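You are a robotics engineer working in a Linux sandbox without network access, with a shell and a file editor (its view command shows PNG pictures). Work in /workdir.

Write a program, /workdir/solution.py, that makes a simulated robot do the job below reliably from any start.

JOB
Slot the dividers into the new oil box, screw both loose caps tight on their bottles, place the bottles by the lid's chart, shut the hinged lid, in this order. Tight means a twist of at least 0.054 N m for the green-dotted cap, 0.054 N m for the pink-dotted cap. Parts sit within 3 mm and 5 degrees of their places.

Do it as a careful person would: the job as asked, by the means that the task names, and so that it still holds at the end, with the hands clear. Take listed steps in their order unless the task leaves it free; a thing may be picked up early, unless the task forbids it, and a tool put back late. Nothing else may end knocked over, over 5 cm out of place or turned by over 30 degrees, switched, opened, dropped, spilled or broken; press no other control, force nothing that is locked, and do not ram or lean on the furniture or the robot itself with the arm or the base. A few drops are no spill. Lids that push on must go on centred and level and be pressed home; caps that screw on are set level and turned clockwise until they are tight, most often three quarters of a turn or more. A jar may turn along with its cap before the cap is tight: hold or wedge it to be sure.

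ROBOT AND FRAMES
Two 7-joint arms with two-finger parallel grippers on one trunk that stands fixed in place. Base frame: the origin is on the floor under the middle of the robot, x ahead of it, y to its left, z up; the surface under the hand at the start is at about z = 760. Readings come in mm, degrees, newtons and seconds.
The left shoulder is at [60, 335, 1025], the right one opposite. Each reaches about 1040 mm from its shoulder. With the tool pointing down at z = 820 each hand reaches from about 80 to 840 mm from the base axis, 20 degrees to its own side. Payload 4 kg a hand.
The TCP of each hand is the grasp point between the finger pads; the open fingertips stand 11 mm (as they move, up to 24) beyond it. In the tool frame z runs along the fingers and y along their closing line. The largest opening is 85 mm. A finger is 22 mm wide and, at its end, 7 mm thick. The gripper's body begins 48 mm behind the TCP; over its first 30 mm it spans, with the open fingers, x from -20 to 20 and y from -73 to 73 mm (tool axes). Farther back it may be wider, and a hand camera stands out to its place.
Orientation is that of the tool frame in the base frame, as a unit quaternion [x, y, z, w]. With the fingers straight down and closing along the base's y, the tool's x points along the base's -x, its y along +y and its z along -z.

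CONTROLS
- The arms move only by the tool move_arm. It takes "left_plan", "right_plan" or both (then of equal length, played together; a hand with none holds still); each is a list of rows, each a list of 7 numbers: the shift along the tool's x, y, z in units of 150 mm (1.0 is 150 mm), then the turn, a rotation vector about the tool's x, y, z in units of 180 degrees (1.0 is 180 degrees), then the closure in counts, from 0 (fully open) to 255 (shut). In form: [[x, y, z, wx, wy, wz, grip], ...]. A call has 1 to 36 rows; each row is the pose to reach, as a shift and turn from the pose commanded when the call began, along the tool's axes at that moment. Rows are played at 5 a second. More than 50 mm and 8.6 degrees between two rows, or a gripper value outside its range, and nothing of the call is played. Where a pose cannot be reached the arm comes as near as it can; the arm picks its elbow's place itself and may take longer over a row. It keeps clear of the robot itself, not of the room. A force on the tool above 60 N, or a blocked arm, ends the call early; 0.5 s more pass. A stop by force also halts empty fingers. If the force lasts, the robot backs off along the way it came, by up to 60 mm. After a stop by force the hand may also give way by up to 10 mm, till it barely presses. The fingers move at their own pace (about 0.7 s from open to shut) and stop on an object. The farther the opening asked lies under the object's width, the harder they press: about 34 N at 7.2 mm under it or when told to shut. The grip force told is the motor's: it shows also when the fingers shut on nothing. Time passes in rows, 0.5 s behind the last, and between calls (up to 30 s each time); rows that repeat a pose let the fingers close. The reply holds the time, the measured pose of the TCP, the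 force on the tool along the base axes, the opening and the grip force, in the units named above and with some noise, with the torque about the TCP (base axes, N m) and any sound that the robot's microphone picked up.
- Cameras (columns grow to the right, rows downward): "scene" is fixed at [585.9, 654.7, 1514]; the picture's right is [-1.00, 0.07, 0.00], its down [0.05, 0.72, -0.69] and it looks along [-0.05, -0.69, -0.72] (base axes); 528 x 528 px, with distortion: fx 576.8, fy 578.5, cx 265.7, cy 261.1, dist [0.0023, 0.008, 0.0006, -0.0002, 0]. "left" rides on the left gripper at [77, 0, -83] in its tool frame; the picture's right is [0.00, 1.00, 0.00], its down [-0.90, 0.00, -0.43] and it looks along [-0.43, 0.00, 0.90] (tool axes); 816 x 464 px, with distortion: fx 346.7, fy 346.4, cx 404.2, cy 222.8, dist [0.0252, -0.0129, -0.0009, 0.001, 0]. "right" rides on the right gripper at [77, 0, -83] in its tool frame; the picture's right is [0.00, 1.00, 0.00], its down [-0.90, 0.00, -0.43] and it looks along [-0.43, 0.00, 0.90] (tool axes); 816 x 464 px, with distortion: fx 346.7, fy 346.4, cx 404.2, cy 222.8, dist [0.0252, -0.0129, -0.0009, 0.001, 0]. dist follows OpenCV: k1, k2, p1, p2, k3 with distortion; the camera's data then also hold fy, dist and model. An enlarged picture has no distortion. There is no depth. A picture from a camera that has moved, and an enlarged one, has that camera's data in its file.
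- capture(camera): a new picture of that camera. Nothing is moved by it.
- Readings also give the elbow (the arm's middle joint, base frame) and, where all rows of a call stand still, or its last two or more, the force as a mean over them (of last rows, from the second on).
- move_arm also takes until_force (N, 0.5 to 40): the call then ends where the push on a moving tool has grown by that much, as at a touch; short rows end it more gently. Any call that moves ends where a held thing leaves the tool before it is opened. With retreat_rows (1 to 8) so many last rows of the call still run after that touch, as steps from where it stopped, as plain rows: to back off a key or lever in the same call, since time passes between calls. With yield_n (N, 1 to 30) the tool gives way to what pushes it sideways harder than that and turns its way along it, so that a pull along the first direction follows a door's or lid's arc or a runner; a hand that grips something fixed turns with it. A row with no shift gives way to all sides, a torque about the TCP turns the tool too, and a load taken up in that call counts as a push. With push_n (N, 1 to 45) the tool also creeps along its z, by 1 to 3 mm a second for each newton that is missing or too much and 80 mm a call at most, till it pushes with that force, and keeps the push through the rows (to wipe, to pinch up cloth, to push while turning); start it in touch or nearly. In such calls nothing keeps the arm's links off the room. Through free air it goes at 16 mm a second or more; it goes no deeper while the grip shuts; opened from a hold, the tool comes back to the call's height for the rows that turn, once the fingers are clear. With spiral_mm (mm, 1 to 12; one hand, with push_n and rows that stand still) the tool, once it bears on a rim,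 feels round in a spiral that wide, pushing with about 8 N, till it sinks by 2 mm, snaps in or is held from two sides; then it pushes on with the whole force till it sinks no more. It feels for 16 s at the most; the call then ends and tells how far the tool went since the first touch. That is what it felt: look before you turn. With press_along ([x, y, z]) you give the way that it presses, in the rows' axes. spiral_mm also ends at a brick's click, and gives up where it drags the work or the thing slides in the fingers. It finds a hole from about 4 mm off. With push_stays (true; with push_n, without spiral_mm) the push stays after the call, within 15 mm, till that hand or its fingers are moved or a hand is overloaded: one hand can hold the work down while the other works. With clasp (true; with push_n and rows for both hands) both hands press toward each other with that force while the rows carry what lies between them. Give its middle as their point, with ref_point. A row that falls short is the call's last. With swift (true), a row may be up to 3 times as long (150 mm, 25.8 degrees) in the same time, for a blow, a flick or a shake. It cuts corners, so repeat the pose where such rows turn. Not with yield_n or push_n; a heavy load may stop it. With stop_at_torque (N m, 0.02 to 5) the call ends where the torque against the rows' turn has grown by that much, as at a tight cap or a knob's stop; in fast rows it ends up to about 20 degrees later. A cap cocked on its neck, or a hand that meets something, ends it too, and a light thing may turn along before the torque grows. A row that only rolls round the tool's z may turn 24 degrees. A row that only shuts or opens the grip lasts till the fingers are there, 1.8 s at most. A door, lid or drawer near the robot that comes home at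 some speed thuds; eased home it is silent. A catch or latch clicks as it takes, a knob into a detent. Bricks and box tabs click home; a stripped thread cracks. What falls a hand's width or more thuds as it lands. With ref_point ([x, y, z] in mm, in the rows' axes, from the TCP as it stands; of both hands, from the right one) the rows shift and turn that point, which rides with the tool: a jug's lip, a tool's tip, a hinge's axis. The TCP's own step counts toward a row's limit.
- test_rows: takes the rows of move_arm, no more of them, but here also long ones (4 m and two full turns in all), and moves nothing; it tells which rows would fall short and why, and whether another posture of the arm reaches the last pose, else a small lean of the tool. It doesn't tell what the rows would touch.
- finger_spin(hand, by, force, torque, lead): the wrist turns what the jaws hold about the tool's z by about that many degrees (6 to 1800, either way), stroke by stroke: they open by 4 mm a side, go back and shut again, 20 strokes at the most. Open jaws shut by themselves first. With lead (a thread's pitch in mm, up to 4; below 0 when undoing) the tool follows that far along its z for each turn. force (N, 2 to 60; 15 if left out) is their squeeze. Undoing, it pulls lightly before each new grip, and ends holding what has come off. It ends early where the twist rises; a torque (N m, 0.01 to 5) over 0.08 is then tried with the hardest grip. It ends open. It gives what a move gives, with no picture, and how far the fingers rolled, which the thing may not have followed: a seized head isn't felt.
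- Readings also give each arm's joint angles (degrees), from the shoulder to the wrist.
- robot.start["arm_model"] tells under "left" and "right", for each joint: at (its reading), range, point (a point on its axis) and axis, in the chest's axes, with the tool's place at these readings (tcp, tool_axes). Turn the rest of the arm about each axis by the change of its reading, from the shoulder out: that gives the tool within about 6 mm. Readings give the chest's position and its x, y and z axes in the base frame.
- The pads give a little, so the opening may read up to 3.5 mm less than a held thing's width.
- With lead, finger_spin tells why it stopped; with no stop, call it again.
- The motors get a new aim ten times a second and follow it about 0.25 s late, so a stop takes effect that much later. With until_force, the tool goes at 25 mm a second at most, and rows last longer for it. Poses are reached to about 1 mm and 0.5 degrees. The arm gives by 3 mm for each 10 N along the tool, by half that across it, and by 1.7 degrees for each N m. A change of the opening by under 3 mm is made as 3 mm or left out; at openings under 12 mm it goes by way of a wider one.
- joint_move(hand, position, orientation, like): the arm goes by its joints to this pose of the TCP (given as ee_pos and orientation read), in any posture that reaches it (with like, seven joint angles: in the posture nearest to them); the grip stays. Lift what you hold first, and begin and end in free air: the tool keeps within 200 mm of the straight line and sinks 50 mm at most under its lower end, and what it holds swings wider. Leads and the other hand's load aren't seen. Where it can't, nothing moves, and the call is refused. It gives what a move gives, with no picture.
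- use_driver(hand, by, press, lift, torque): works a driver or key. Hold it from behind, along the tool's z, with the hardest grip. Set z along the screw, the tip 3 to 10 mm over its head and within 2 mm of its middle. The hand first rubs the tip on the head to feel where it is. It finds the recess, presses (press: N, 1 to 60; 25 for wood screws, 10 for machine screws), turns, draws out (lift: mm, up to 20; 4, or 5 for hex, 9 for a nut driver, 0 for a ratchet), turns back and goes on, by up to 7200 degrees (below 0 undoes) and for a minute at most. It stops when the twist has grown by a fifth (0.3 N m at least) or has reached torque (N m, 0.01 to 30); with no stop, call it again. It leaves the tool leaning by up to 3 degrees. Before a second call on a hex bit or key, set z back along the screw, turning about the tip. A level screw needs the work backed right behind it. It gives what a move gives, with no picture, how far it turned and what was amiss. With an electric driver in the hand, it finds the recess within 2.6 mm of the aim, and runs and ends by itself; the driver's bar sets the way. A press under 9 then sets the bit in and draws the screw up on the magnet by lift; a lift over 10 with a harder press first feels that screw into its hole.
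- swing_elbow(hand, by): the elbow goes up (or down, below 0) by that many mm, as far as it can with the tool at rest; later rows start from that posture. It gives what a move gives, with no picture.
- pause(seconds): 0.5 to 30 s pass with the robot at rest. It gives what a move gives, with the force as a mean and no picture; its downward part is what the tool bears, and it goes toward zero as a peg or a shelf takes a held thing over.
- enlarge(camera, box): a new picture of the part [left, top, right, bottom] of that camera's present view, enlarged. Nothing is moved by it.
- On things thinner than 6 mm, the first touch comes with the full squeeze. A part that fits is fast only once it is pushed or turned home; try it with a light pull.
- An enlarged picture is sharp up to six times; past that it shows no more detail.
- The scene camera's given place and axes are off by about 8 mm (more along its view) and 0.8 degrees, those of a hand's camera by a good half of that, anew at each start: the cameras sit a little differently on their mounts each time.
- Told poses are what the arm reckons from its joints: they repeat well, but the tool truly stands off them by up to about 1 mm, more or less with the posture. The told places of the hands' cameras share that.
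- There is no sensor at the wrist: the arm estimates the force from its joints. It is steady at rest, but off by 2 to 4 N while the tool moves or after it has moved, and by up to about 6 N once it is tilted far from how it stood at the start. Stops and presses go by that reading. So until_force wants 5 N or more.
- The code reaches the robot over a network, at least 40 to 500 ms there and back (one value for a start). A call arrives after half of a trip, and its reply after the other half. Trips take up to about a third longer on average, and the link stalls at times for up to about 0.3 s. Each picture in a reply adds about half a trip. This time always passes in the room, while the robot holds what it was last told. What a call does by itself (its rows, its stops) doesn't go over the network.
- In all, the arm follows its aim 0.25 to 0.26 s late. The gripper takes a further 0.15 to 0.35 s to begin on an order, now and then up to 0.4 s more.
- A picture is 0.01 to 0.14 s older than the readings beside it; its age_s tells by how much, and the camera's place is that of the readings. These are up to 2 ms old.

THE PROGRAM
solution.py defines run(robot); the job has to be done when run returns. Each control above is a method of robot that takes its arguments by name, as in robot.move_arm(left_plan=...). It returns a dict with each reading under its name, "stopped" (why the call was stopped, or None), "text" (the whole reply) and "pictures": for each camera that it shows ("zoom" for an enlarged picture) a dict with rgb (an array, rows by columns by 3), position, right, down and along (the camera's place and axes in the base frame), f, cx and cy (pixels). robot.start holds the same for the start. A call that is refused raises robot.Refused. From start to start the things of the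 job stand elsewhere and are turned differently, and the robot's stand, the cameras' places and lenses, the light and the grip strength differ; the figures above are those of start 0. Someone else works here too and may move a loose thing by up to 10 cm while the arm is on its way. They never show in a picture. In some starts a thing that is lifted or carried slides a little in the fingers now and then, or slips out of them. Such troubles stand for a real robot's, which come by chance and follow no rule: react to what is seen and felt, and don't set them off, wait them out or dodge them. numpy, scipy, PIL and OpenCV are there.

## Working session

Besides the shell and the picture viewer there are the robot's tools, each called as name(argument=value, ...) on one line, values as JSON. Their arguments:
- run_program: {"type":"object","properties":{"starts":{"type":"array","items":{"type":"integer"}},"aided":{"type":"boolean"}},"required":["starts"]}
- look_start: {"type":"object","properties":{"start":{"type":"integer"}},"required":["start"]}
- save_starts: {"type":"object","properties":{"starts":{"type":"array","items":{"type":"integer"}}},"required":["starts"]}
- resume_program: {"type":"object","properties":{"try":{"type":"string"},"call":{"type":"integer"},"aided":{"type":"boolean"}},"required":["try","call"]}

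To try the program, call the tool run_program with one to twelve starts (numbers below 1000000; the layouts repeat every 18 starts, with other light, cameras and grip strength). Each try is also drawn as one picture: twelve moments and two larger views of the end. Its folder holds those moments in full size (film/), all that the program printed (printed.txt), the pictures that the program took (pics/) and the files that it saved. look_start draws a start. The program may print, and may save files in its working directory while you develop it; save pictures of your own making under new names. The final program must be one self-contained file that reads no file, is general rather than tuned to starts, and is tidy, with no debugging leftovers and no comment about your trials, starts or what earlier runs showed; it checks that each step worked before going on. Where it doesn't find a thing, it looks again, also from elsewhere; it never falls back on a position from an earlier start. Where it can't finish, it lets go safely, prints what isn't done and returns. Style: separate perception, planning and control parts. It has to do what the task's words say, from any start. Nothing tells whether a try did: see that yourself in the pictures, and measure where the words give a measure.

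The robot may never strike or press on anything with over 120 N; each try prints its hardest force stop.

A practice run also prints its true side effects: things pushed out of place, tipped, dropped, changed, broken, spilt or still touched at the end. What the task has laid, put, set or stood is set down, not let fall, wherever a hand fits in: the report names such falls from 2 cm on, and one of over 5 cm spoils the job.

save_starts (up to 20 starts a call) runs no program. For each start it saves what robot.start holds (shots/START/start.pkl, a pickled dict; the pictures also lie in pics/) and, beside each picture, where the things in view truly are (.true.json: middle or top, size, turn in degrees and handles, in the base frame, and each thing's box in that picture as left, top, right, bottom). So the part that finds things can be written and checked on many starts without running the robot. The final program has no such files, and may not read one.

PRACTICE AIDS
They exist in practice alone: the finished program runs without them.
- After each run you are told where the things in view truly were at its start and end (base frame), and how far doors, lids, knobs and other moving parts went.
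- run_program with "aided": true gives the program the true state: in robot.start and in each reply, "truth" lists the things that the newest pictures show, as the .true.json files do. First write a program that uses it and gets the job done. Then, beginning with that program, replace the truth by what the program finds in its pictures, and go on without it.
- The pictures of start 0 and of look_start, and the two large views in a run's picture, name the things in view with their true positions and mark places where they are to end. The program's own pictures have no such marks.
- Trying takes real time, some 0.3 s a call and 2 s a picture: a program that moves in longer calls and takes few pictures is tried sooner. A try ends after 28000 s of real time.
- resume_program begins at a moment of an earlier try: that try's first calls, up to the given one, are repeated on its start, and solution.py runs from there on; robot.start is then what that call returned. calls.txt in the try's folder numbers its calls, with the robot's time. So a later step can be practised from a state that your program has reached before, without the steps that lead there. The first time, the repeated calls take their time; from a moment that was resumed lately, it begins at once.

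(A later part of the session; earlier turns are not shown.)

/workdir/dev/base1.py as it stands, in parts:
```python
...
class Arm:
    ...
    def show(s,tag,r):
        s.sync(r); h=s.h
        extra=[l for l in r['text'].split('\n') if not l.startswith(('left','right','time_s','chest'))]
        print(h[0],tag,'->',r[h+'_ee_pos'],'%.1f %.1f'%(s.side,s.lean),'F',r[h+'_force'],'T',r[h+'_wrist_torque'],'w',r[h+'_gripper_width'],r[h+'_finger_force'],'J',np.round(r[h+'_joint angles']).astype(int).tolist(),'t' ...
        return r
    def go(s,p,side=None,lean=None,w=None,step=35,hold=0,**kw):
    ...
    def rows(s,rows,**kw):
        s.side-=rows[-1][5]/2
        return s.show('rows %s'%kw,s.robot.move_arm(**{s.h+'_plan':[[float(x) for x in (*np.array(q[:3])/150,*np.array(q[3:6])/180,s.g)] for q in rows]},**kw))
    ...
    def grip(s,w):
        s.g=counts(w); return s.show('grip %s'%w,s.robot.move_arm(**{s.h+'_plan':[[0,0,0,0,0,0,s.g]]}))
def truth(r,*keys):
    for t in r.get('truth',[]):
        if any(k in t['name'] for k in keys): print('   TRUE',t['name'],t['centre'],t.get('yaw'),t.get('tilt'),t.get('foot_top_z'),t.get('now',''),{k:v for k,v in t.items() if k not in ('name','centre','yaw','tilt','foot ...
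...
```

resume_program(try="005_start0", call=93, aided=true)

```text
start 0: the program ran to its end; ended at 219 s after 52 calls; force stops 0; side effects: ob rose is still touched; ob rose cap is still touched; picture: runs/007_start0/film.png
truly, at the start (base frame, mm): long divider middle [660.0, -215.0, 785.0], turned -90.0 degrees; short divider middle [560.0, -215.0, 785.0], turned -90.0 degrees; long divider middle [610.0, -215.0, 785.0], turned -90.0 degrees; short divider middle [510.0, -215.0, 785.0], turned -90.0 degrees; patchouli oil bottle middle [600.0, 163.0, 799.0], turned -115.0 degrees; lime oil bottle middle [540.0, 105.0, 797.0], turned -78.0 degrees; clove oil bottle middle [660.0, 105.0, 799.0], turned -91.0 degrees; jasmine oil bottle middle [660.0, 221.0, 799.0], turned -104.0 degrees; chamomile oil bottle middle [608.0, 297.0, 773.0], turned -6.0 degrees; rose oil bottle middle [540.0, 159.0, 797.0], turned -80.0 degrees; pepper oil bottle middle [600.0, 101.0, 799.0], turned -93.0 degrees; mandarin oil bottle middle [544.0, 299.0, 772.0], turned 173.0 degrees; juniper oil bottle middle [660.0, 159.0, 799.0], turned -69.0 degrees; green-dotted cap middle [432.0, 130.0, 770.0], turned -97.0 degrees; pink-dotted cap middle [495.0, 183.0, 778.0], turned -113.0 degrees; hinged lid middle [703.0, -20.0, 868.0], turned to 108.0 degrees (shut 0.0, open 108.0)
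truly, at the end (base frame, mm): long divider middle [590.0, -2.0, 790.0], turned 0.0 degrees; short divider middle [610.0, -21.0, 790.0], turned -90.0 degrees; long divider middle [590.0, -39.0, 790.0], turned 0.0 degrees; short divider middle [570.0, -20.0, 790.0], turned -90.0 degrees; patchouli oil bottle middle [600.0, 163.0, 799.0], turned -115.0 degrees; lime oil bottle middle [540.0, 105.0, 797.0], turned -78.0 degrees; clove oil bottle middle [660.0, 105.0, 799.0], turned -91.0 degrees; jasmine oil bottle middle [661.0, 221.0, 799.0], turned -104.0 degrees; chamomile oil bottle middle [608.0, 297.0, 773.0], turned -6.0 degrees; rose oil bottle middle [550.0, 158.0, 797.0], turned -45.0 degrees; pepper oil bottle middle [600.0, 101.0, 799.0], turned -93.0 degrees; mandarin oil bottle middle [544.0, 299.0, 772.0], turned 173.0 degrees; juniper oil bottle middle [660.0, 159.0, 799.0], turned -69.0 degrees; green-dotted cap middle [432.0, 130.0, 770.0], turned -97.0 degrees; pink-dotted cap middle [550.0, 158.0, 821.0], turned -17.0 degrees; hinged lid middle [702.0, -21.0, 868.0], turned to 108.0 degrees (shut 0.0, open 108.0)
truly, parts that move: hinged lid turns from 0 (shut) to 108 (open) degrees: 108 at the start, 108 to 108 on the way, 108 at the end
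mm and 0.0 degrees; no clear posture reaches the last pose from here)', 'truth': [{'name': 'long divider', 'centre': [590.0, -2.0, 790.0], 'size': [122.0, 3.0, 32.0], 'yaw': 0.0, 'tilt': 0, 'foot_top_z': [774.0, 806.0]}, {'name': 'short divider', 'centre': [610.0, -21.0, 790.0], 'size': [113.0, 3.0, 32.0], 'yaw': -90.0, 'tilt': 180, 'foot_top_z': [774.0, 806.0]}, {'name': 'long divider', 'centre': [590.0, -39.0, 790.0], 'size': [122.0, 3.0, 32.0], 'yaw': 0.0, 'tilt': 0, 'foot_top_z': [774.0, 806.0]}, {'name': 'short divider', 'centre': [570.0, -20.0, 790.0], 'size': [113.0, 3.0, 32.0], 'yaw': -90.0, 'tilt': 180, 'foot_top_z': [774.0, 806.0]}, {'name': 'patchouli oil bottle', 'centre': [600.0, 163.0, 799.0], 'size': [25.0, 25.0, 60.0], 'yaw': -115.0, 'tilt': 0, 'foot_top_z': [769.0, 829.0]}, {'name': 'lime oil bottle', 'centre': [540.0, 105.0, 797.0], 'size': [25.0, 25.0, 56.0], 'yaw': -78.0, 'tilt': 0, 'foot_top_z': [769.0, 825.0]}, {'name': 'clove oil bottle', 'centre': [660.0, 105.0, 799.0], 'size': [25.0, 25.0, 60.0], 'yaw': -91.0, 'tilt': 0, 'foot_top_z': [769.0, 829.0]}, {'name': 'jasmine oil bottle', 'centre': [661.0, 221.0, 799.0], 'size': [25.0, 25.0, 60.0], 'yaw': -104.0, 'tilt': 0, 'foot_top_z': [769.0, 829.0]}, {'name': 'chamomile oil bottle', 'centre': [608.0, 297.0, 773.0], 'size': [25.0, 25.0, 60.0], 'yaw': -6.0, 'tilt': 90, 'foot_top_z': [755.0, 790.0]}, {'name': 'rose oil bottle', 'centre': [550.0, 158.0, 797.0], 'size': [25.0, 25.0, 56.0], 'yaw': -45.0, 'tilt': 0, 'foot_top_z': [769.0, 825.0]}, {'name': 'pepper oil bottle', 'centre': [600.0, 101.0, 799.0], 'size': [25.0, 25.0, 60.0], 'yaw': -93.0, 'tilt': 0, 'foot_top_z': [769.0, 829.0]}, {'name': 'mandarin oil bottle', 'centre': [544.0, 299.0, 772.0], 'size': [25.0, 25.0, 60.0], 'yaw': 173.0, 'tilt': 90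, 'foot_top_z': [755.0, 790.0]}, {'name': 'juniper oil bottle', 'centre': [660.0, 159.0, 799.0], 'size': [25.0, 25.0, 60.0], 'yaw': -69.0, 'tilt': 0, 'foot_top_z': [769.0, 829.0]}, {'name': 'green-dotted cap', 'centre': [432.0, 130.0, 770.0], 'size': [21.0, 20.0, 17.0], 'yaw': -97.0, 'tilt': 92, 'foot_top_z': [755.0, 784.0]}, {'name': 'pink-dotted cap', 'centre': [550.0, 158.0, 821.0], 'size': [21.0, 20.0, 17.0], 'yaw': -17.0, 'tilt': 0, 'foot_top_z': [813.0, 830.0]}, {'name': 'hinged lid', 'centre': [702.0, -21.0, 868.0], 'handles': [[709.0, -21.0, 936.0]], 'moves': 'turns', 'axis': [0.0, 1.0, 0.0], 'pivot': [656.0, -21.0, 813.0], 'now': 108.0, 'shut_open': [0.0, 108.0]}], 'pictures': {}}
```

```bash
cd /workdir; cut -c1-330 runs/007*/printed.txt | sed 's/J \[[^]]*\]//; s/rows {.push_n.: /push/; s/oil bottle//; s/-dotted cap//' | head -58
```

```text
l rows {} -> [537.9, 160.9, 827.6] -74.7 -0.2 F [-1.1, -1.6, -2.2] T [0.21, -0.14, 0.15] w 30.4 0.1  t 147.4  
l rows {} -> [537.6, 161.0, 827.6] 0.5 0.0 F [-0.6, -1.4, -1.3] T [0.08, -0.12, 0.1] w 30.4 0.0  t 149.3  
l rows {} -> [537.9, 161.1, 827.4] 75.3 0.0 F [0.2, -0.2, -2.4] T [-0.13, 0.05, -0.02] w 30.4 0.0  t 151.2  
l rows {} -> [537.7, 161.5, 827.4] 150.3 -0.2 F [0.1, -1.2, -2.5] T [0.06, 0.06, 0.1] w 30.4 0.0  t 153.2  
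l grip 0 -> [537.6, 161.7, 827.5] 150.1 0.1 F [0.7, -0.7, -1.3] T [0.14, 0.09, 0.17] w 21.6 33.9  t 154.7  
   TRUE rose  [542.0, 160.0, 797.0] -88.0 0 [769.0, 825.0]  
   TRUE pink [542.0, 160.0, 822.0] -56.0 0 [813.0, 830.0]  
l push15} -> [540.0, 162.2, 827.6] 130.2 -0.3 F [-1.6, 0.7, 15.5] T [0.13, -0.22, 0.13] w 21.6 33.6  t 156.6  
   TRUE rose  [543.0, 159.0, 797.0] -107.0 1 [769.0, 825.0]  
   TRUE pink [543.0, 159.0, 822.0] -76.0 1 [813.0, 830.0]  
l push15} -> [541.0, 161.2, 827.5] 110.1 -0.3 F [0.8, -1.6, 14.8] T [-0.01, -0.06, 0.05] w 21.2 33.8  t 158.6  
   TRUE rose  [543.0, 157.0, 797.0] -127.0 1 [769.0, 825.0]  
   TRUE pink [543.0, 157.0, 822.0] -96.0 1 [813.0, 830.0]  
l push15} -> [540.9, 160.0, 827.7] 90.0 -0.2 F [2.3, 0.1, 15.5] T [-0.42, 0.17, -0.01] w 21.2 34.0  t 160.5  
   TRUE rose  [542.0, 156.0, 797.0] -147.0 1 [769.0, 825.0]  
   TRUE pink [541.0, 156.0, 822.0] -116.0 1 [813.0, 830.0]  
l push15} -> [540.2, 159.2, 827.6] 70.3 -0.0 F [1.0, -4.0, 14.4] T [0.1, 0.01, 0.09] w 21.2 33.6  t 162.4  
   TRUE rose  [540.0, 155.0, 797.0] -167.0 1 [769.0, 825.0]  
   TRUE pink [539.0, 155.0, 822.0] -136.0 1 [813.0, 830.0]  
l push15} -> [539.7, 158.9, 827.6] 50.2 -0.1 F [-2.5, -4.0, 14.0] T [-0.04, -0.08, 0.06] w 21.2 34.1  t 164.3  
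   TRUE rose  [538.0, 155.0, 797.0] 173.0 1 [769.0, 825.0]  
   TRUE pink [538.0, 156.0, 822.0] -156.0 1 [813.0, 830.0]  
l push15} -> [539.3, 158.9, 827.5] 30.0 0.3 F [-0.9, -1.2, 14.7] T [-0.11, 0.21, 0.04] w 21.2 33.8  t 166.3  
   TRUE rose  [536.0, 157.0, 797.0] 153.0 1 [769.0, 825.0]  
   TRUE pink [536.0, 157.0, 822.0] -176.0 1 [813.0, 830.0]  
l push15} -> [539.5, 159.4, 827.5] 10.0 0.3 F [-0.6, -1.6, 14.3] T [0.06, 0.14, 0.13] w 21.2 33.7  t 168.2  
   TRUE rose  [536.0, 158.0, 797.0] 133.0 0 [769.0, 825.0]  
   TRUE pink [536.0, 159.0, 822.0] 164.0 0 [813.0, 830.0]  
l push15} -> [539.8, 159.5, 827.5] -10.0 0.4 F [-1.9, -1.4, 16.1] T [-0.01, 0.07, 0.13] w 21.2 33.9  t 170.1  
   TRUE rose  [536.0, 160.0, 797.0] 113.0 0 [769.0, 825.0]  
   TRUE pink [536.0, 160.0, 822.0] 144.0 0 [813.0, 830.0]  
l push15} -> [540.5, 159.8, 827.5] -30.3 0.5 F [-3.9, -0.6, 15.1] T [-0.03, -0.08, 0.08] w 21.2 33.9  t 172.1  
   TRUE rose  [537.0, 162.0, 797.0] 93.0 0 [769.0, 825.0]  
   TRUE pink [537.0, 162.0, 822.0] 124.0 0 [813.0, 830.0]  
l push15} -> [540.5, 159.4, 827.6] -49.7 0.6 F [-0.4, -2.8, 14.8] T [0.15, 0.15, 0.07] w 21.2 33.9  t 174.0  
   TRUE rose  [538.0, 162.0, 797.0] 73.0 0 [769.0, 825.0]  
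   TRUE pink [538.0, 162.0, 822.0] 105.0 0 [813.0, 830.0]  
l push25} -> [541.1, 158.8, 827.7] -69.6 0.5 F [-3.8, -1.5, 25.2] T [0.11, 0.14, 0.15] w 21.2 33.4  t 175.9  
   TRUE rose  [540.0, 162.0, 797.0] 54.0 0 [769.0, 825.0]  
   TRUE pink [540.0, 162.0, 821.0] 85.0 0 [813.0, 830.0]  
l push25} -> [541.1, 158.1, 827.5] -90.0 0.5 F [-2.0, -1.2, 25.1] T [0.06, 0.31, 0.01] w 21.2 33.8  t 177.9  
   TRUE rose  [542.0, 162.0, 797.0] 33.0 0 [769.0, 825.0]  
   TRUE pink [541.0, 162.0, 821.0] 64.0 0 [813.0, 830.0]  
l push25} -> [540.7, 157.9, 827.5] -109.9 0.1 F [-5.4, -0.8, 25.1] T [0.11, -0.03, 0.23] w 21.2 33.9  t 179.8  
   TRUE rose  [543.0, 161.0, 797.0] 14.0 0 [769.0, 825.0]  
   TRUE pink [543.0, 161.0, 821.0] 44.0 0 [813.0, 830.0]  
l push35} -> [541.3, 158.5, 827.4] -129.9 -0.4 F [-6.6, 0.1, 35.1] T [0.25, 0.17, 0.1] w 21.2 33.8  t 181.7  
   TRUE rose  [544.0, 161.0, 797.0] -6.0 1 [769.0, 825.0]  
   TRUE pink [545.0, 161.0, 821.0] 24.0 1 [813.0, 830.0]  
l push35} -> [541.2, 159.7, 827.5] -150.0 -0.7 F [-5.8, 0.9, 34.7] T [0.42, 0.09, 0.17] w 21.2 34.0  t 183.7  
   TRUE rose  [546.0, 161.0, 797.0] -25.0 1 [769.0, 825.0]  
   TRUE pink [546.0, 161.0, 821.0] 3.0 1 [813.0, 830.0]  
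l push35} -> [542.8, 160.3, 827.3] -169.6 -1.4 F [-4.4, 3.1, 34.7] T [0.27, 0.08, 0.16] w 21.2 33.9  t 185.6  
   TRUE rose  [548.0, 161.0, 797.0] -45.0 1 [768.0, 825.0]  
   TRUE pink [548.0, 161.0, 821.0] -17.0 1 [813.0, 830.0]  
   TRUE rose  [548.0, 161.0, 797.0] -45.0 1 [769.0, 825.0]  
   TRUE pink [548.0, 161.0, 821.0] -17.0 1 [813.0, 830.0]  
E 0 [-0.7  0.3  0.5] 150.1 0.3
```

```bash
cd /workdir; grep -E '^(E|U) ' runs/007*/printed.txt; tail -1 runs/007*/printed.txt | cut -c1-500; cat dev/base1.py > solution.py; cat >> solution.py <<'EOF'
def run(robot):
    L,R=Arm(robot,'left',side=-150,g=255),Arm(robot,'right',side=150)
    print(robot.start['text'])
    L.show('pause',robot.pause(seconds=1))
    L.show('pause',robot.pause(seconds=1))
    L.rows([[0]*6]*3)
    L.grip(30)
    L.show('pause',robot.pause(seconds=1))
    L.rows([[0]*6]*3)
    L.rows([[0,0,0,0,0,-10]]*3)
    L.rows([[0,0,0,0,0,-15*j] for j in range(1,6)])
    print(L.r['text'])
    L.go([541.5,160,838],L.side,0)
    L.go([541.5,160,838],150,0)
    truth(L.grip(0),'pink','rose')
    for k in range(16):
        truth(L.rows([[0,0,0,0,0,5*j] for j in (1,2,3,4,4,4)],push_n=15 if k<10 else 25 if k<13 else 35),'pink','rose')
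    L.show('pause',robot.pause(seconds=1))
    L.rows([[0]*6]*3)
EOF
```

```text
E 0 [-0.7  0.3  0.5] 150.1 0.3
E 0 [-0.7  0.3  0.5] 150.1 0.3
E 0.2 [-0.7  0.3  0.7] 150.1 0.3
E 0.2 [-0.1 -0.   0.2] 150.1 0.3
E 0.2 [-0.1 -0.   0.5] 150.1 0.3
E -0.2 [-0.1 -0.   0.2] 150.1 0.3
E 0.4 [-0.1 -0.   0.6] 150.1 0.3
E -0.4 [-0.1 -0.   0.2] 150.1 0.3
E 0.7 [-0.9 -0.2  0.2] 150.1 0.3
E -0.7 [-0.5 -0.3 -0.1] 150.1 0.3
E 1 [-0.6 -0.3  0.8] 150.1 0.3
E -1 [-0.6 -0.3 -0.2] 150.1 0.3
E 2 [-1.  -0.4 -0.2] 150.1 0.3
E -2 [-0.4  0.2  0.1] 150.1 0.3
E 4 [-0.9 -0.  -0. ] 150.1 0.3
E -4 [-0.1 -0.5  0.2] 150.1 0.3
E 10 [-0.7 -0.1  0.3] 150.1 0.3
E -10 [-0.9  0.3  0.9] 150.1 0.3
E 30 [-0.9 -0.3  0.4] 150.1 0.3
E -30 [-0.4  0.3  0.3] 150.1 0.3
U 3 [-0.8 -0.4  0.2] 150.1 0.3
U 3 [-1.1 -0.5  0.1] 150.1 0.3
U 3 [-0.4  0.4  0.4] 150.1 0.3
U -3 [-0.5 -0.1  0.4] 150.1 0.3
U -3 [-0.6 -0.5 -0. ] 150.1 0.3
U -3 [-0.1 -0.7  0.5] 150.1 0.3
U 10 [-0.4  0.1  0.1] 150.1 0.3
U -10 [-0.4 -0.8  0.6] 150.1 0.3
{'stopped': None, 'text': 'right hand would fall short: row 1 (row 1: joint 4 at its end (1 is at the shoulder); short by 222.0 mm and 0.0 degrees; no clear posture reaches the last pose from here)', 'right hand would fall short': 'row 1 (row 1: joint 4 at its end (1 is at the shoulder); short by 222.0 mm and 0.0 degrees; no clear posture reaches the last pose from here)', 'truth': [{'name': 'long divider', 'centre': [590.0, -2.0, 790.0], 'size': [122.0, 3.0, 32.0], 'yaw': 0.0, 'tilt': 0, 'foot_
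```

resume_program(try="005_start0", call=92, aided=true)

```text
start 0: the program ran to its end; ended at 197 s after 29 calls; force stops 0; side effects: ob rose is still touched; ob rose cap is still touched; picture: runs/008_start0/film.png
truly, at the start (base frame, mm): long divider middle [660.0, -215.0, 785.0], turned -90.0 degrees; short divider middle [560.0, -215.0, 785.0], turned -90.0 degrees; long divider middle [610.0, -215.0, 785.0], turned -90.0 degrees; short divider middle [510.0, -215.0, 785.0], turned -90.0 degrees; patchouli oil bottle middle [600.0, 163.0, 799.0], turned -115.0 degrees; lime oil bottle middle [540.0, 105.0, 797.0], turned -78.0 degrees; clove oil bottle middle [660.0, 105.0, 799.0], turned -91.0 degrees; jasmine oil bottle middle [660.0, 221.0, 799.0], turned -104.0 degrees; chamomile oil bottle middle [608.0, 297.0, 773.0], turned -6.0 degrees; rose oil bottle middle [540.0, 159.0, 797.0], turned -80.0 degrees; pepper oil bottle middle [600.0, 101.0, 799.0], turned -93.0 degrees; mandarin oil bottle middle [544.0, 299.0, 772.0], turned 173.0 degrees; juniper oil bottle middle [660.0, 159.0, 799.0], turned -69.0 degrees; green-dotted cap middle [432.0, 130.0, 770.0], turned -97.0 degrees; pink-dotted cap middle [495.0, 183.0, 778.0], turned -113.0 degrees; hinged lid middle [703.0, -20.0, 868.0], turned to 108.0 degrees (shut 0.0, open 108.0)
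truly, at the end (base frame, mm): long divider middle [590.0, -2.0, 790.0], turned 0.0 degrees; short divider middle [609.0, -21.0, 790.0], turned -90.0 degrees; long divider middle [590.0, -39.0, 790.0], turned 0.0 degrees; short divider middle [570.0, -20.0, 790.0], turned -90.0 degrees; patchouli oil bottle middle [600.0, 163.0, 799.0], turned -115.0 degrees; lime oil bottle middle [540.0, 105.0, 797.0], turned -78.0 degrees; clove oil bottle middle [660.0, 105.0, 799.0], turned -91.0 degrees; jasmine oil bottle middle [660.0, 221.0, 799.0], turned -104.0 degrees; chamomile oil bottle middle [608.0, 297.0, 773.0], turned -6.0 degrees; rose oil bottle middle [549.0, 156.0, 797.0], turned -164.0 degrees; pepper oil bottle middle [600.0, 101.0, 799.0], turned -93.0 degrees; mandarin oil bottle middle [544.0, 299.0, 772.0], turned 173.0 degrees; juniper oil bottle middle [660.0, 159.0, 799.0], turned -69.0 degrees; green-dotted cap middle [432.0, 130.0, 770.0], turned -97.0 degrees; pink-dotted cap middle [549.0, 156.0, 820.0], turned -18.0 degrees; hinged lid middle [702.0, -21.0, 868.0], turned to 108.0 degrees (shut 0.0, open 108.0)
truly, parts that move: hinged lid turns from 0 (shut) to 108 (open) degrees: 108 at the start, 108 to 108 on the way, 108 at the end
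.2  
   TRUE rose oil bottle [545.0, 159.0, 797.0] -91.0 1 [769.0, 825.0]  
   TRUE pink-dotted cap [545.0, 158.0, 820.0] 125.0 1 [811.0, 829.0]  
l rows {'push_n': 15} -> [544.1, 158.6, 834.9] -49.9 0.9 F [-0.5, -0.1, 14.7] T [-0.01, 0.08, 0.11] w 20.5 33.9 J [35, 41, 26, 91, -22, 52, 49] t 182.1  
   TRUE rose oil bottle [545.0, 159.0, 797.0] -91.0 1 [769.0, 825.0]  
   TRUE pink-dotted cap [545.0, 158.0, 820.0] 104.0 1 [811.0, 829.0]  
l rows {'push_n': 25} -> [544.6, 158.0, 832.0] -70.0 0.8 F [-4.3, -1.0, 24.3] T [0.28, -0.11, 0.3] w 20.0 33.9 J [31, 41, 20, 91, -17, 50, 65] t 184.1  
   TRUE rose oil bottle [545.0, 158.0, 797.0] -92.0 1 [768.0, 825.0]  
   TRUE pink-dotted cap [545.0, 158.0, 820.0] 77.0 1 [811.0, 829.0]  
l rows {'push_n': 25} -> [544.9, 157.7, 831.8] -90.1 0.5 F [-2.3, -0.7, 24.6] T [0.22, 0.14, -0.04] w 20.0 34.0 J [28, 40, 13, 91, -12, 49, 80] t 186.0  
   TRUE rose oil bottle [546.0, 158.0, 797.0] -96.0 1 [769.0, 825.0]  
   TRUE pink-dotted cap [546.0, 158.0, 820.0] 56.0 1 [811.0, 829.0]  
l rows {'push_n': 25} -> [546.1, 157.3, 831.7] -109.9 0.5 F [-2.2, 0.7, 24.6] T [-0.12, 0.13, 0.25] w 20.0 34.2 J [24, 40, 7, 91, -7, 49, 96] t 187.9  
   TRUE rose oil bottle [547.0, 157.0, 797.0] -109.0 1 [769.0, 825.0]  
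   TRUE pink-dotted cap [547.0, 157.0, 820.0] 37.0 1 [811.0, 828.0]  
l rows {'push_n': 35} -> [546.6, 156.6, 828.9] -129.7 -0.3 F [-4.4, 1.2, 35.3] T [0.11, 0.18, 0.04] w 20.0 34.1 J [20, 40, 1, 90, -1, 48, 112] t 189.9  
   TRUE rose oil bottle [548.0, 157.0, 797.0] -126.0 0 [769.0, 825.0]  
   TRUE pink-dotted cap [548.0, 157.0, 820.0] 20.0 1 [811.0, 828.0]  
l rows {'push_n': 35} -> [546.9, 156.1, 828.9] -149.8 -0.8 F [-1.9, 0.2, 34.4] T [0.08, 0.32, 0.02] w 20.5 33.9 J [16, 41, -5, 90, 4, 48, 127] t 191.8  
   TRUE rose oil bottle [548.0, 156.0, 797.0] -144.0 0 [769.0, 825.0]  
   TRUE pink-dotted cap [548.0, 156.0, 820.0] 1.0 0 [811.0, 828.0]  
l rows {'push_n': 35} -> [547.7, 156.2, 828.7] -170.1 -1.3 F [-3.1, -1.8, 35.1] T [0.33, 0.03, 0.15] w 20.5 33.6 J [13, 41, -11, 90, 10, 48, 143] t 193.7  
   TRUE rose oil bottle [549.0, 156.0, 797.0] -163.0 0 [769.0, 825.0]  
   TRUE pink-dotted cap [549.0, 156.0, 820.0] -18.0 0 [811.0, 828.0]  
l pause -> [548.0, 156.2, 828.7] -170.1 -1.3 F [-2.6, -2.0, 34.9] T [0.34, 0.0, 0.14] w 20.5 33.5 J [13, 41, -11, 90, 10, 48, 143] t 195.4  
l rows {} -> [548.2, 156.2, 828.6] -170.1 -1.4 F [-2.4, -2.1, 34.8] T [0.35, -0.02, 0.13] w 20.5 33.3 J [13, 41, -11, 90, 10, 48, 143] t 196.8
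```

```bash
cd /workdir; cut -c1-330 runs/008*/printed.txt | sed 's/J \[[^]]*\]//; s/rows {.push_n.: /push/; s/oil bottle//; s/-dotted cap//' | grep -v -E '^(right|chest)' | head -75
```

```text
time_s: 143.5
left_ee_pos: [540.1, 159.7, 837.5]
left_orientation: [-0.261, 0.965, -0.003, 0.006]
left_force: [-2.5, -1.4, 14.6]
left_mean force: [-2.71, -1.26, 14.56]
left_wrist_torque: [0.39, 0.09, 0.15]
left_gripper_width: 20.5
left_finger_force: 34.3
left_joint angles: [2.3, 43.0, -28.5, 90.4, 24.5, 52.1, 110.4]
left_elbow: [345.0, 324.8, 1335.1]
left joints allow a turn about the tool's z of: [90.0, -350.0]
l pause -> [540.4, 159.6, 837.5] -149.7 -0.5 F [-2.1, -1.5, 14.4] T [0.38, 0.08, 0.14] w 20.5 33.9  t 145.3  
l pause -> [540.4, 159.7, 837.4] -149.8 -0.6 F [-1.3, -2.5, 13.8] T [0.33, 0.03, 0.15] w 20.5 33.7  t 147.0  
l rows {} -> [540.4, 159.4, 837.3] -149.9 -0.6 F [-1.2, -2.4, 13.3] T [0.31, -0.01, 0.09] w 20.5 33.6  t 148.3  
l grip 30 -> [540.3, 159.4, 837.5] -150.0 -0.6 F [-0.3, -2.2, -3.1] T [0.33, 0.06, -0.05] w 30.4 0.1  t 150.1  
l pause -> [540.3, 159.5, 837.6] -150.0 -0.6 F [-0.4, -2.3, -3.1] T [0.34, 0.05, -0.05] w 30.4 0.0  t 151.8  
l rows {} -> [540.3, 159.5, 837.6] -150.0 -0.6 F [-0.4, -2.3, -3.0] T [0.35, 0.05, -0.05] w 30.4 0.1  t 153.1  
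l rows {} -> [538.0, 161.4, 827.2] -139.9 -0.1 F [-0.5, -0.9, -2.2] T [0.06, -0.05, 0.17] w 30.4 0.0  t 154.5  
l rows {} -> [537.9, 161.7, 827.1] -64.6 0.3 F [-0.6, -1.7, -1.3] T [0.24, 0.05, 0.15] w 30.4 0.2  t 156.3  
time_s: 156.3
left_ee_pos: [537.9, 161.7, 827.1]
left_orientation: [0.845, -0.534, 0.002, 0.001]
left_force: [-0.6, -1.7, -1.3]
left_wrist_torque: [0.24, 0.05, 0.15]
left_gripper_width: 30.4
left_finger_force: 0.2
left_joint angles: [26.8, 40.4, 12.3, 92.0, -10.8, 48.6, 54.4]
left_elbow: [307.0, 211.8, 1345.0]
left joints allow a turn about the tool's z of: [180.0, -270.0]
l go [541.5 160.  838. ] -> [541.4, 160.1, 838.6] -64.9 -0.5 F [-0.3, -1.0, -2.2] T [0.12, 0.03, 0.02] w 30.4 0.2  t 157.2  
l go [541.5 160.  838. ] -> [541.4, 159.6, 837.3] 150.3 -0.4 F [0.9, -0.9, -2.2] T [0.16, 0.23, 0.24] w 30.4 0.0  t 161.3  
l grip 0 -> [541.4, 159.8, 837.3] 150.2 -0.4 F [1.0, -1.2, -1.7] T [0.15, 0.21, 0.24] w 20.5 34.0  t 162.8  
   TRUE rose  [542.0, 160.0, 797.0] -85.0 1 [769.0, 826.0]  
   TRUE pink [542.0, 159.0, 822.0] -54.0 1 [813.0, 831.0]  
l push15} -> [542.6, 159.7, 836.7] 129.8 -0.7 F [-3.8, -1.2, 15.4] T [0.29, -0.18, 0.1] w 20.5 33.5  t 164.8  
   TRUE rose  [543.0, 160.0, 797.0] -87.0 1 [769.0, 825.0]  
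   TRUE pink [543.0, 159.0, 821.0] -75.0 1 [813.0, 830.0]  
l push15} -> [543.0, 159.8, 836.5] 110.1 -0.6 F [-2.7, -0.5, 15.8] T [0.26, -0.22, 0.06] w 20.5 34.6  t 166.7  
   TRUE rose  [544.0, 160.0, 797.0] -87.0 1 [769.0, 825.0]  
   TRUE pink [544.0, 159.0, 821.0] -95.0 1 [812.0, 830.0]  
l push15} -> [542.9, 159.9, 836.3] 90.4 -0.4 F [-1.0, -1.1, 14.1] T [0.18, 0.13, 0.15] w 20.5 34.1  t 168.6  
   TRUE rose  [544.0, 160.0, 797.0] -88.0 1 [769.0, 825.0]  
   TRUE pink [544.0, 159.0, 821.0] -115.0 1 [812.0, 830.0]  
l push15} -> [543.4, 159.6, 836.0] 70.3 -0.3 F [-2.1, -1.3, 16.4] T [0.12, 0.02, 0.03] w 20.5 33.8  t 170.6  
   TRUE rose  [544.0, 159.0, 797.0] -88.0 1 [769.0, 825.0]  
   TRUE pink [544.0, 159.0, 821.0] -135.0 1 [812.0, 830.0]  
l push15} -> [543.5, 159.5, 835.9] 50.2 0.1 F [-1.1, -0.1, 15.8] T [0.04, -0.01, 0.07] w 20.5 33.0  t 172.5  
   TRUE rose  [544.0, 159.0, 797.0] -89.0 0 [769.0, 825.0]  
   TRUE pink [544.0, 159.0, 821.0] -155.0 1 [812.0, 830.0]  
l push15} -> [543.7, 159.6, 835.7] 30.3 0.3 F [-2.0, 0.4, 14.6] T [-0.03, 0.02, 0.07] w 20.5 34.3  t 174.4  
   TRUE rose  [544.0, 159.0, 797.0] -89.0 0 [769.0, 825.0]  
   TRUE pink [544.0, 159.0, 821.0] -175.0 0 [812.0, 829.0]  
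l push15} -> [544.2, 159.7, 835.5] 10.1 0.6 F [-1.3, -1.0, 14.9] T [0.22, 0.04, 0.15] w 20.5 34.0  t 176.3  
   TRUE rose  [545.0, 159.0, 797.0] -90.0 0 [769.0, 825.0]  
   TRUE pink [545.0, 159.0, 821.0] 165.0 0 [812.0, 829.0]  
l push15} -> [543.9, 159.4, 835.3] -10.1 0.8 F [-1.2, 1.3, 15.9] T [-0.04, -0.18, 0.07] w 20.5 34.0  t 178.3  
   TRUE rose  [544.0, 159.0, 797.0] -90.0 0 [769.0, 825.0]  
   TRUE pink [544.0, 159.0, 820.0] 144.0 0 [812.0, 829.0]  
l push15} -> [544.1, 158.5, 835.1] -29.7 0.8 F [1.1, -0.4, 13.6] T [0.07, 0.33, 0.18] w 20.5 34.0  t 180.2  
   TRUE rose  [545.0, 159.0, 797.0] -91.0 1 [769.0, 825.0]  
   TRUE pink [545.0, 158.0, 820.0] 125.0 1 [811.0, 829.0]  
l push15} -> [544.1, 158.6, 834.9] -49.9 0.9 F [-0.5, -0.1, 14.7] T [-0.01, 0.08, 0.11] w 20.5 33.9  t 182.1  
   TRUE rose  [545.0, 159.0, 797.0] -91.0 1 [769.0, 825.0]  
   TRUE pink [545.0, 158.0, 820.0] 104.0 1 [811.0, 829.0]  
l push25} -> [544.6, 158.0, 832.0] -70.0 0.8 F [-4.3, -1.0, 24.3] T [0.28, -0.11, 0.3] w 20.0 33.9  t 184.1  
   TRUE rose  [545.0, 158.0, 797.0] -92.0 1 [768.0, 825.0]  
   TRUE pink [545.0, 158.0, 820.0] 77.0 1 [811.0, 829.0]  
l push25} -> [544.9, 157.7, 831.8] -90.1 0.5 F [-2.3, -0.7, 24.6] T [0.22, 0.14, -0.04] w 20.0 34.0  t 186.0  
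   TRUE rose  [546.0, 158.0, 797.0] -96.0 1 [769.0, 825.0]  
   TRUE pink [546.0, 158.0, 820.0] 56.0 1 [811.0, 829.0]  
l push25} -> [546.1, 157.3, 831.7] -109.9 0.5 F [-2.2, 0.7, 24.6] T [-0.12, 0.13, 0.25] w 20.0 34.2  t 187.9  
   TRUE rose  [547.0, 157.0, 797.0] -109.0 1 [769.0, 825.0]  
   TRUE pink [547.0, 157.0, 820.0] 37.0 1 [811.0, 828.0]  
l push35} -> [546.6, 156.6, 828.9] -129.7 -0.3 F [-4.4, 1.2, 35.3] T [0.11, 0.18, 0.04] w 20.0 34.1  t 189.9  
   TRUE rose  [548.0, 157.0, 797.0] -126.0 0 [769.0, 825.0]  
```

```bash
cd /workdir && ls && ls dev runs shots | head -80 && cat dev/base1.py && cat dev/meas2.py && cat dev/mont.py
```

```text
dev
pics
runs
shots
solution.py
start0
tmp
dev:
base0.py
base1.py
meas.py
meas2.py
mont.py

runs:
002_start0
003_start0
004_start0
005_start0
006_start0
007_start0
008_start0

shots:
0
1
10
11
12
13
14
15
16
17
2
3
4
5
6
7
8
9
import numpy as np, pickle
from scipy.spatial.transform import Rotation as Rot
def Rz(d): return Rot.from_euler('z',d,degrees=True).as_matrix()
def Ry(d): return Rot.from_euler('y',d,degrees=True).as_matrix()
def Rx(d): return Rot.from_euler('x',d,degrees=True).as_matrix()
def att(side,lean): return Rz(side)@Ry(-lean)@np.diag([1.,-1,-1])
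def wrap(a): return (a+180)%360-180
def counts(w): return float(np.clip(255*(1-w/85),0,255))
class Arm:
    def __init__(s,robot,h,side=None,g=0):
        s.robot,s.h=robot,h; s.g=g; s.side=side if side is not None else (-180 if h=='left' else 180); s.sync(robot.start)
    def sync(s,r):
        s.r=r; s.p=np.array(r[s.h+'_ee_pos'],float); s.R=Rot.from_quat(r[s.h+'_orientation']).as_matrix()
        y=s.R[:,1]; s.side+=wrap(np.degrees(np.arctan2(y[0],-y[1]))-s.side)
        z=Rz(-s.side)@s.R[:,2]; s.lean=np.degrees(np.arctan2(z[0],-z[2]))
    def show(s,tag,r):
        s.sync(r); h=s.h
        extra=[l for l in r['text'].split('\n') if not l.startswith(('left','right','time_s','chest'))]
        print(h[0],tag,'->',r[h+'_ee_pos'],'%.1f %.1f'%(s.side,s.lean),'F',r[h+'_force'],'T',r[h+'_wrist_torque'],'w',r[h+'_gripper_width'],r[h+'_finger_force'],'J',np.round(r[h+'_joint angles']).astype(int).tolist(),'t',r['time_s'],r['stopped'] or '',extra or '')
        return r
    def go(s,p,side=None,lean=None,w=None,step=35,hold=0,**kw):
        p=np.array(p,float); side=s.side if side is None else side; lean=s.lean if lean is None else lean
        if w is not None: s.g=counts(w)
        err=Rot.from_matrix(att(s.side,s.lean).T@s.R).as_rotvec()
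        n=int(max(1,np.ceil(np.linalg.norm(p-s.p)/step),np.ceil(np.hypot(side-s.side,lean-s.lean)/(20 if abs(lean)<2 and abs(s.lean)<2 and np.linalg.norm(p-s.p)<4 else 8))))
        rows=[]
        for k in range(1,n+1):
            u=k/n; R=att(s.side+u*(side-s.side),s.lean+u*(lean-s.lean))@Rot.from_rotvec((1-u)*err).as_matrix()
            rows.append([*(s.R.T@(p-s.p)*u/150),*(Rot.from_matrix(s.R.T@R).as_rotvec(degrees=True)/180),s.g])
        rows+=[rows[-1]]*hold; s.side=side
        return s.show('go %s'%p.round(1),s.robot.move_arm(**{s.h+'_plan':[[float(x) for x in q] for q in rows]},**kw))
    def rows(s,rows,**kw):
        s.side-=rows[-1][5]/2
        return s.show('rows %s'%kw,s.robot.move_arm(**{s.h+'_plan':[[float(x) for x in (*np.array(q[:3])/150,*np.array(q[3:6])/180,s.g)] for q in rows]},**kw))
    def fine(s,p,side,lean,n=2,**kw):
        s.go(p,side,lean,**kw)
        for k in range(n):
            if np.linalg.norm(s.p-p)<0.3: break
            s.go(p,side,lean)
    def grip(s,w):
        s.g=counts(w); return s.show('grip %s'%w,s.robot.move_arm(**{s.h+'_plan':[[0,0,0,0,0,0,s.g]]}))
def truth(r,*keys):
    for t in r.get('truth',[]):
        if any(k in t['name'] for k in keys): print('   TRUE',t['name'],t['centre'],t.get('yaw'),t.get('tilt'),t.get('foot_top_z'),t.get('now',''),{k:v for k,v in t.items() if k not in ('name','centre','yaw','tilt','foot_top_z','box','size','now','handles','moves','axis','pivot','shut_open')} or '')
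def zoom_at(robot,cam,pic,P,half):
    d=np.array(P,float)-pic['position']
    u=pic['cx']+pic['f']*d@pic['right']/(d@pic['along']); v=pic['cy']+pic['f']*d@pic['down']/(d@pic['along'])
    h,w=pic['rgb'].shape[:2]; hv=half*h/w
    return robot.enlarge(camera=cam,box=[int(u-half),int(v-hv),int(u+half),int(v+hv)])
import sys; sys.path.insert(0,'dev')
from meas import *
from mont import montage
m=np.array([-3.89,-5.2,-.72,.02,-.56,.25])
def H(k,uv,z): print(k,uv,(views[k].hit(uv,z,m)-[590,-20,0]).round(2))
def ray(k,uv):
    v=views[k]; R,t=v.pose(m); d=R@np.array([(uv[0]-v.p['cx'])/v.f,(uv[1]-v.p['cy'])/v.fy,1]); return t,d/np.linalg.norm(d)
def HX(k,uv,ax,val):
    t,d=ray(k,uv); print(k,uv,(t+d*(val-t[ax])/d[ax]-[590,-20,0]).round(2))
print('front rim')
for uv in [(1098,187),(1156,186),(1098,212),(1397,185),(1454,185),(843,214),(1276,165),(1276,143)]: H('v1_z1',(uv[0]-816,uv[1]),813.3)
print('side rim')
for uv in [(405,788),(432,788),(402,848),(428,851),(477,788)]: H('v1_z2',(uv[0],uv[1]-459),813.3)
print('side2')
for uv in [(1117,1213),(1159,1212),(1116,1229),(1155,1227),(1351,1224),(1389,1223),(911,1219),(1594,1204)]: H('v5_z1',(uv[0]-816,uv[1]-918),813.3)
print('floor, grooves on -y wall')
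for uv in [(1131,1092),(1149,1092),(1342,1088),(1361,1088),(1128,1203),(1148,1203)]: HX('v5_z1',(uv[0]-816,uv[1]-918),1,-20-52.5)
for uv in [(349,1097),(366,1097),(526,1097),(543,1097),(189,1097),(702,1096)]: HX('v2_z0',(uv[0],uv[1]-918),0,590+57)
print('lid side plane y=+61')
for uv in [(1541,347),(1506,317),(1631,238),(1631,320),(1160,0)]: HX('v6_z1',(uv[0]-816,uv[1]),1,41)
HX('v6_z1',(1007-816,238),1,-81)
# plane picture of the lid in lid coordinates
a=np.radians(108); u=np.array([-np.cos(a),0,np.sin(a)]); n=np.array([np.sin(a),0,np.cos(a)]); piv=np.array([656.5,-20,813.3])
def lidpic(k,h):
    S,Y=np.meshgrid(np.arange(145,-5,-1/4),np.arange(75,-75,-1/4),indexing='ij')
    P=piv+S.reshape(-1,1)*u+Y.reshape(-1,1)*[0,1,0]+h*n
    uv=views[k].proj(P,m).astype(np.float32).reshape(*S.shape,2)
    return cv2.remap(views[k].rgb,uv,None,cv2.INTER_LINEAR)[...,::-1]
montage([lidpic('v2',0),lidpic('v6',0),lidpic('v3',0),lidpic('v2',38),lidpic('v6_z1',38),lidpic('v2_z1',38)],3,'tmp/a.png')
import sys,cv2,numpy as np
def montage(ims,cols,out,scale=1):
    if scale!=1: ims=[cv2.resize(i,None,fx=scale,fy=scale,interpolation=cv2.INTER_AREA if scale<1 else cv2.INTER_CUBIC) for i in ims]
    h=max(i.shape[0] for i in ims); w=max(i.shape[1] for i in ims)
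    rows=(len(ims)+cols-1)//cols
    M=np.zeros((rows*h,cols*w,3),np.uint8)
    for k,i in enumerate(ims): M[k//cols*h:k//cols*h+i.shape[0],k%cols*w:k%cols*w+i.shape[1]]=i
    cv2.imwrite(out,M)
if __name__=='__main__':
    montage([cv2.imread(f) for f in sys.argv[4:]],int(sys.argv[2]),sys.argv[1],float(sys.argv[3]))
```

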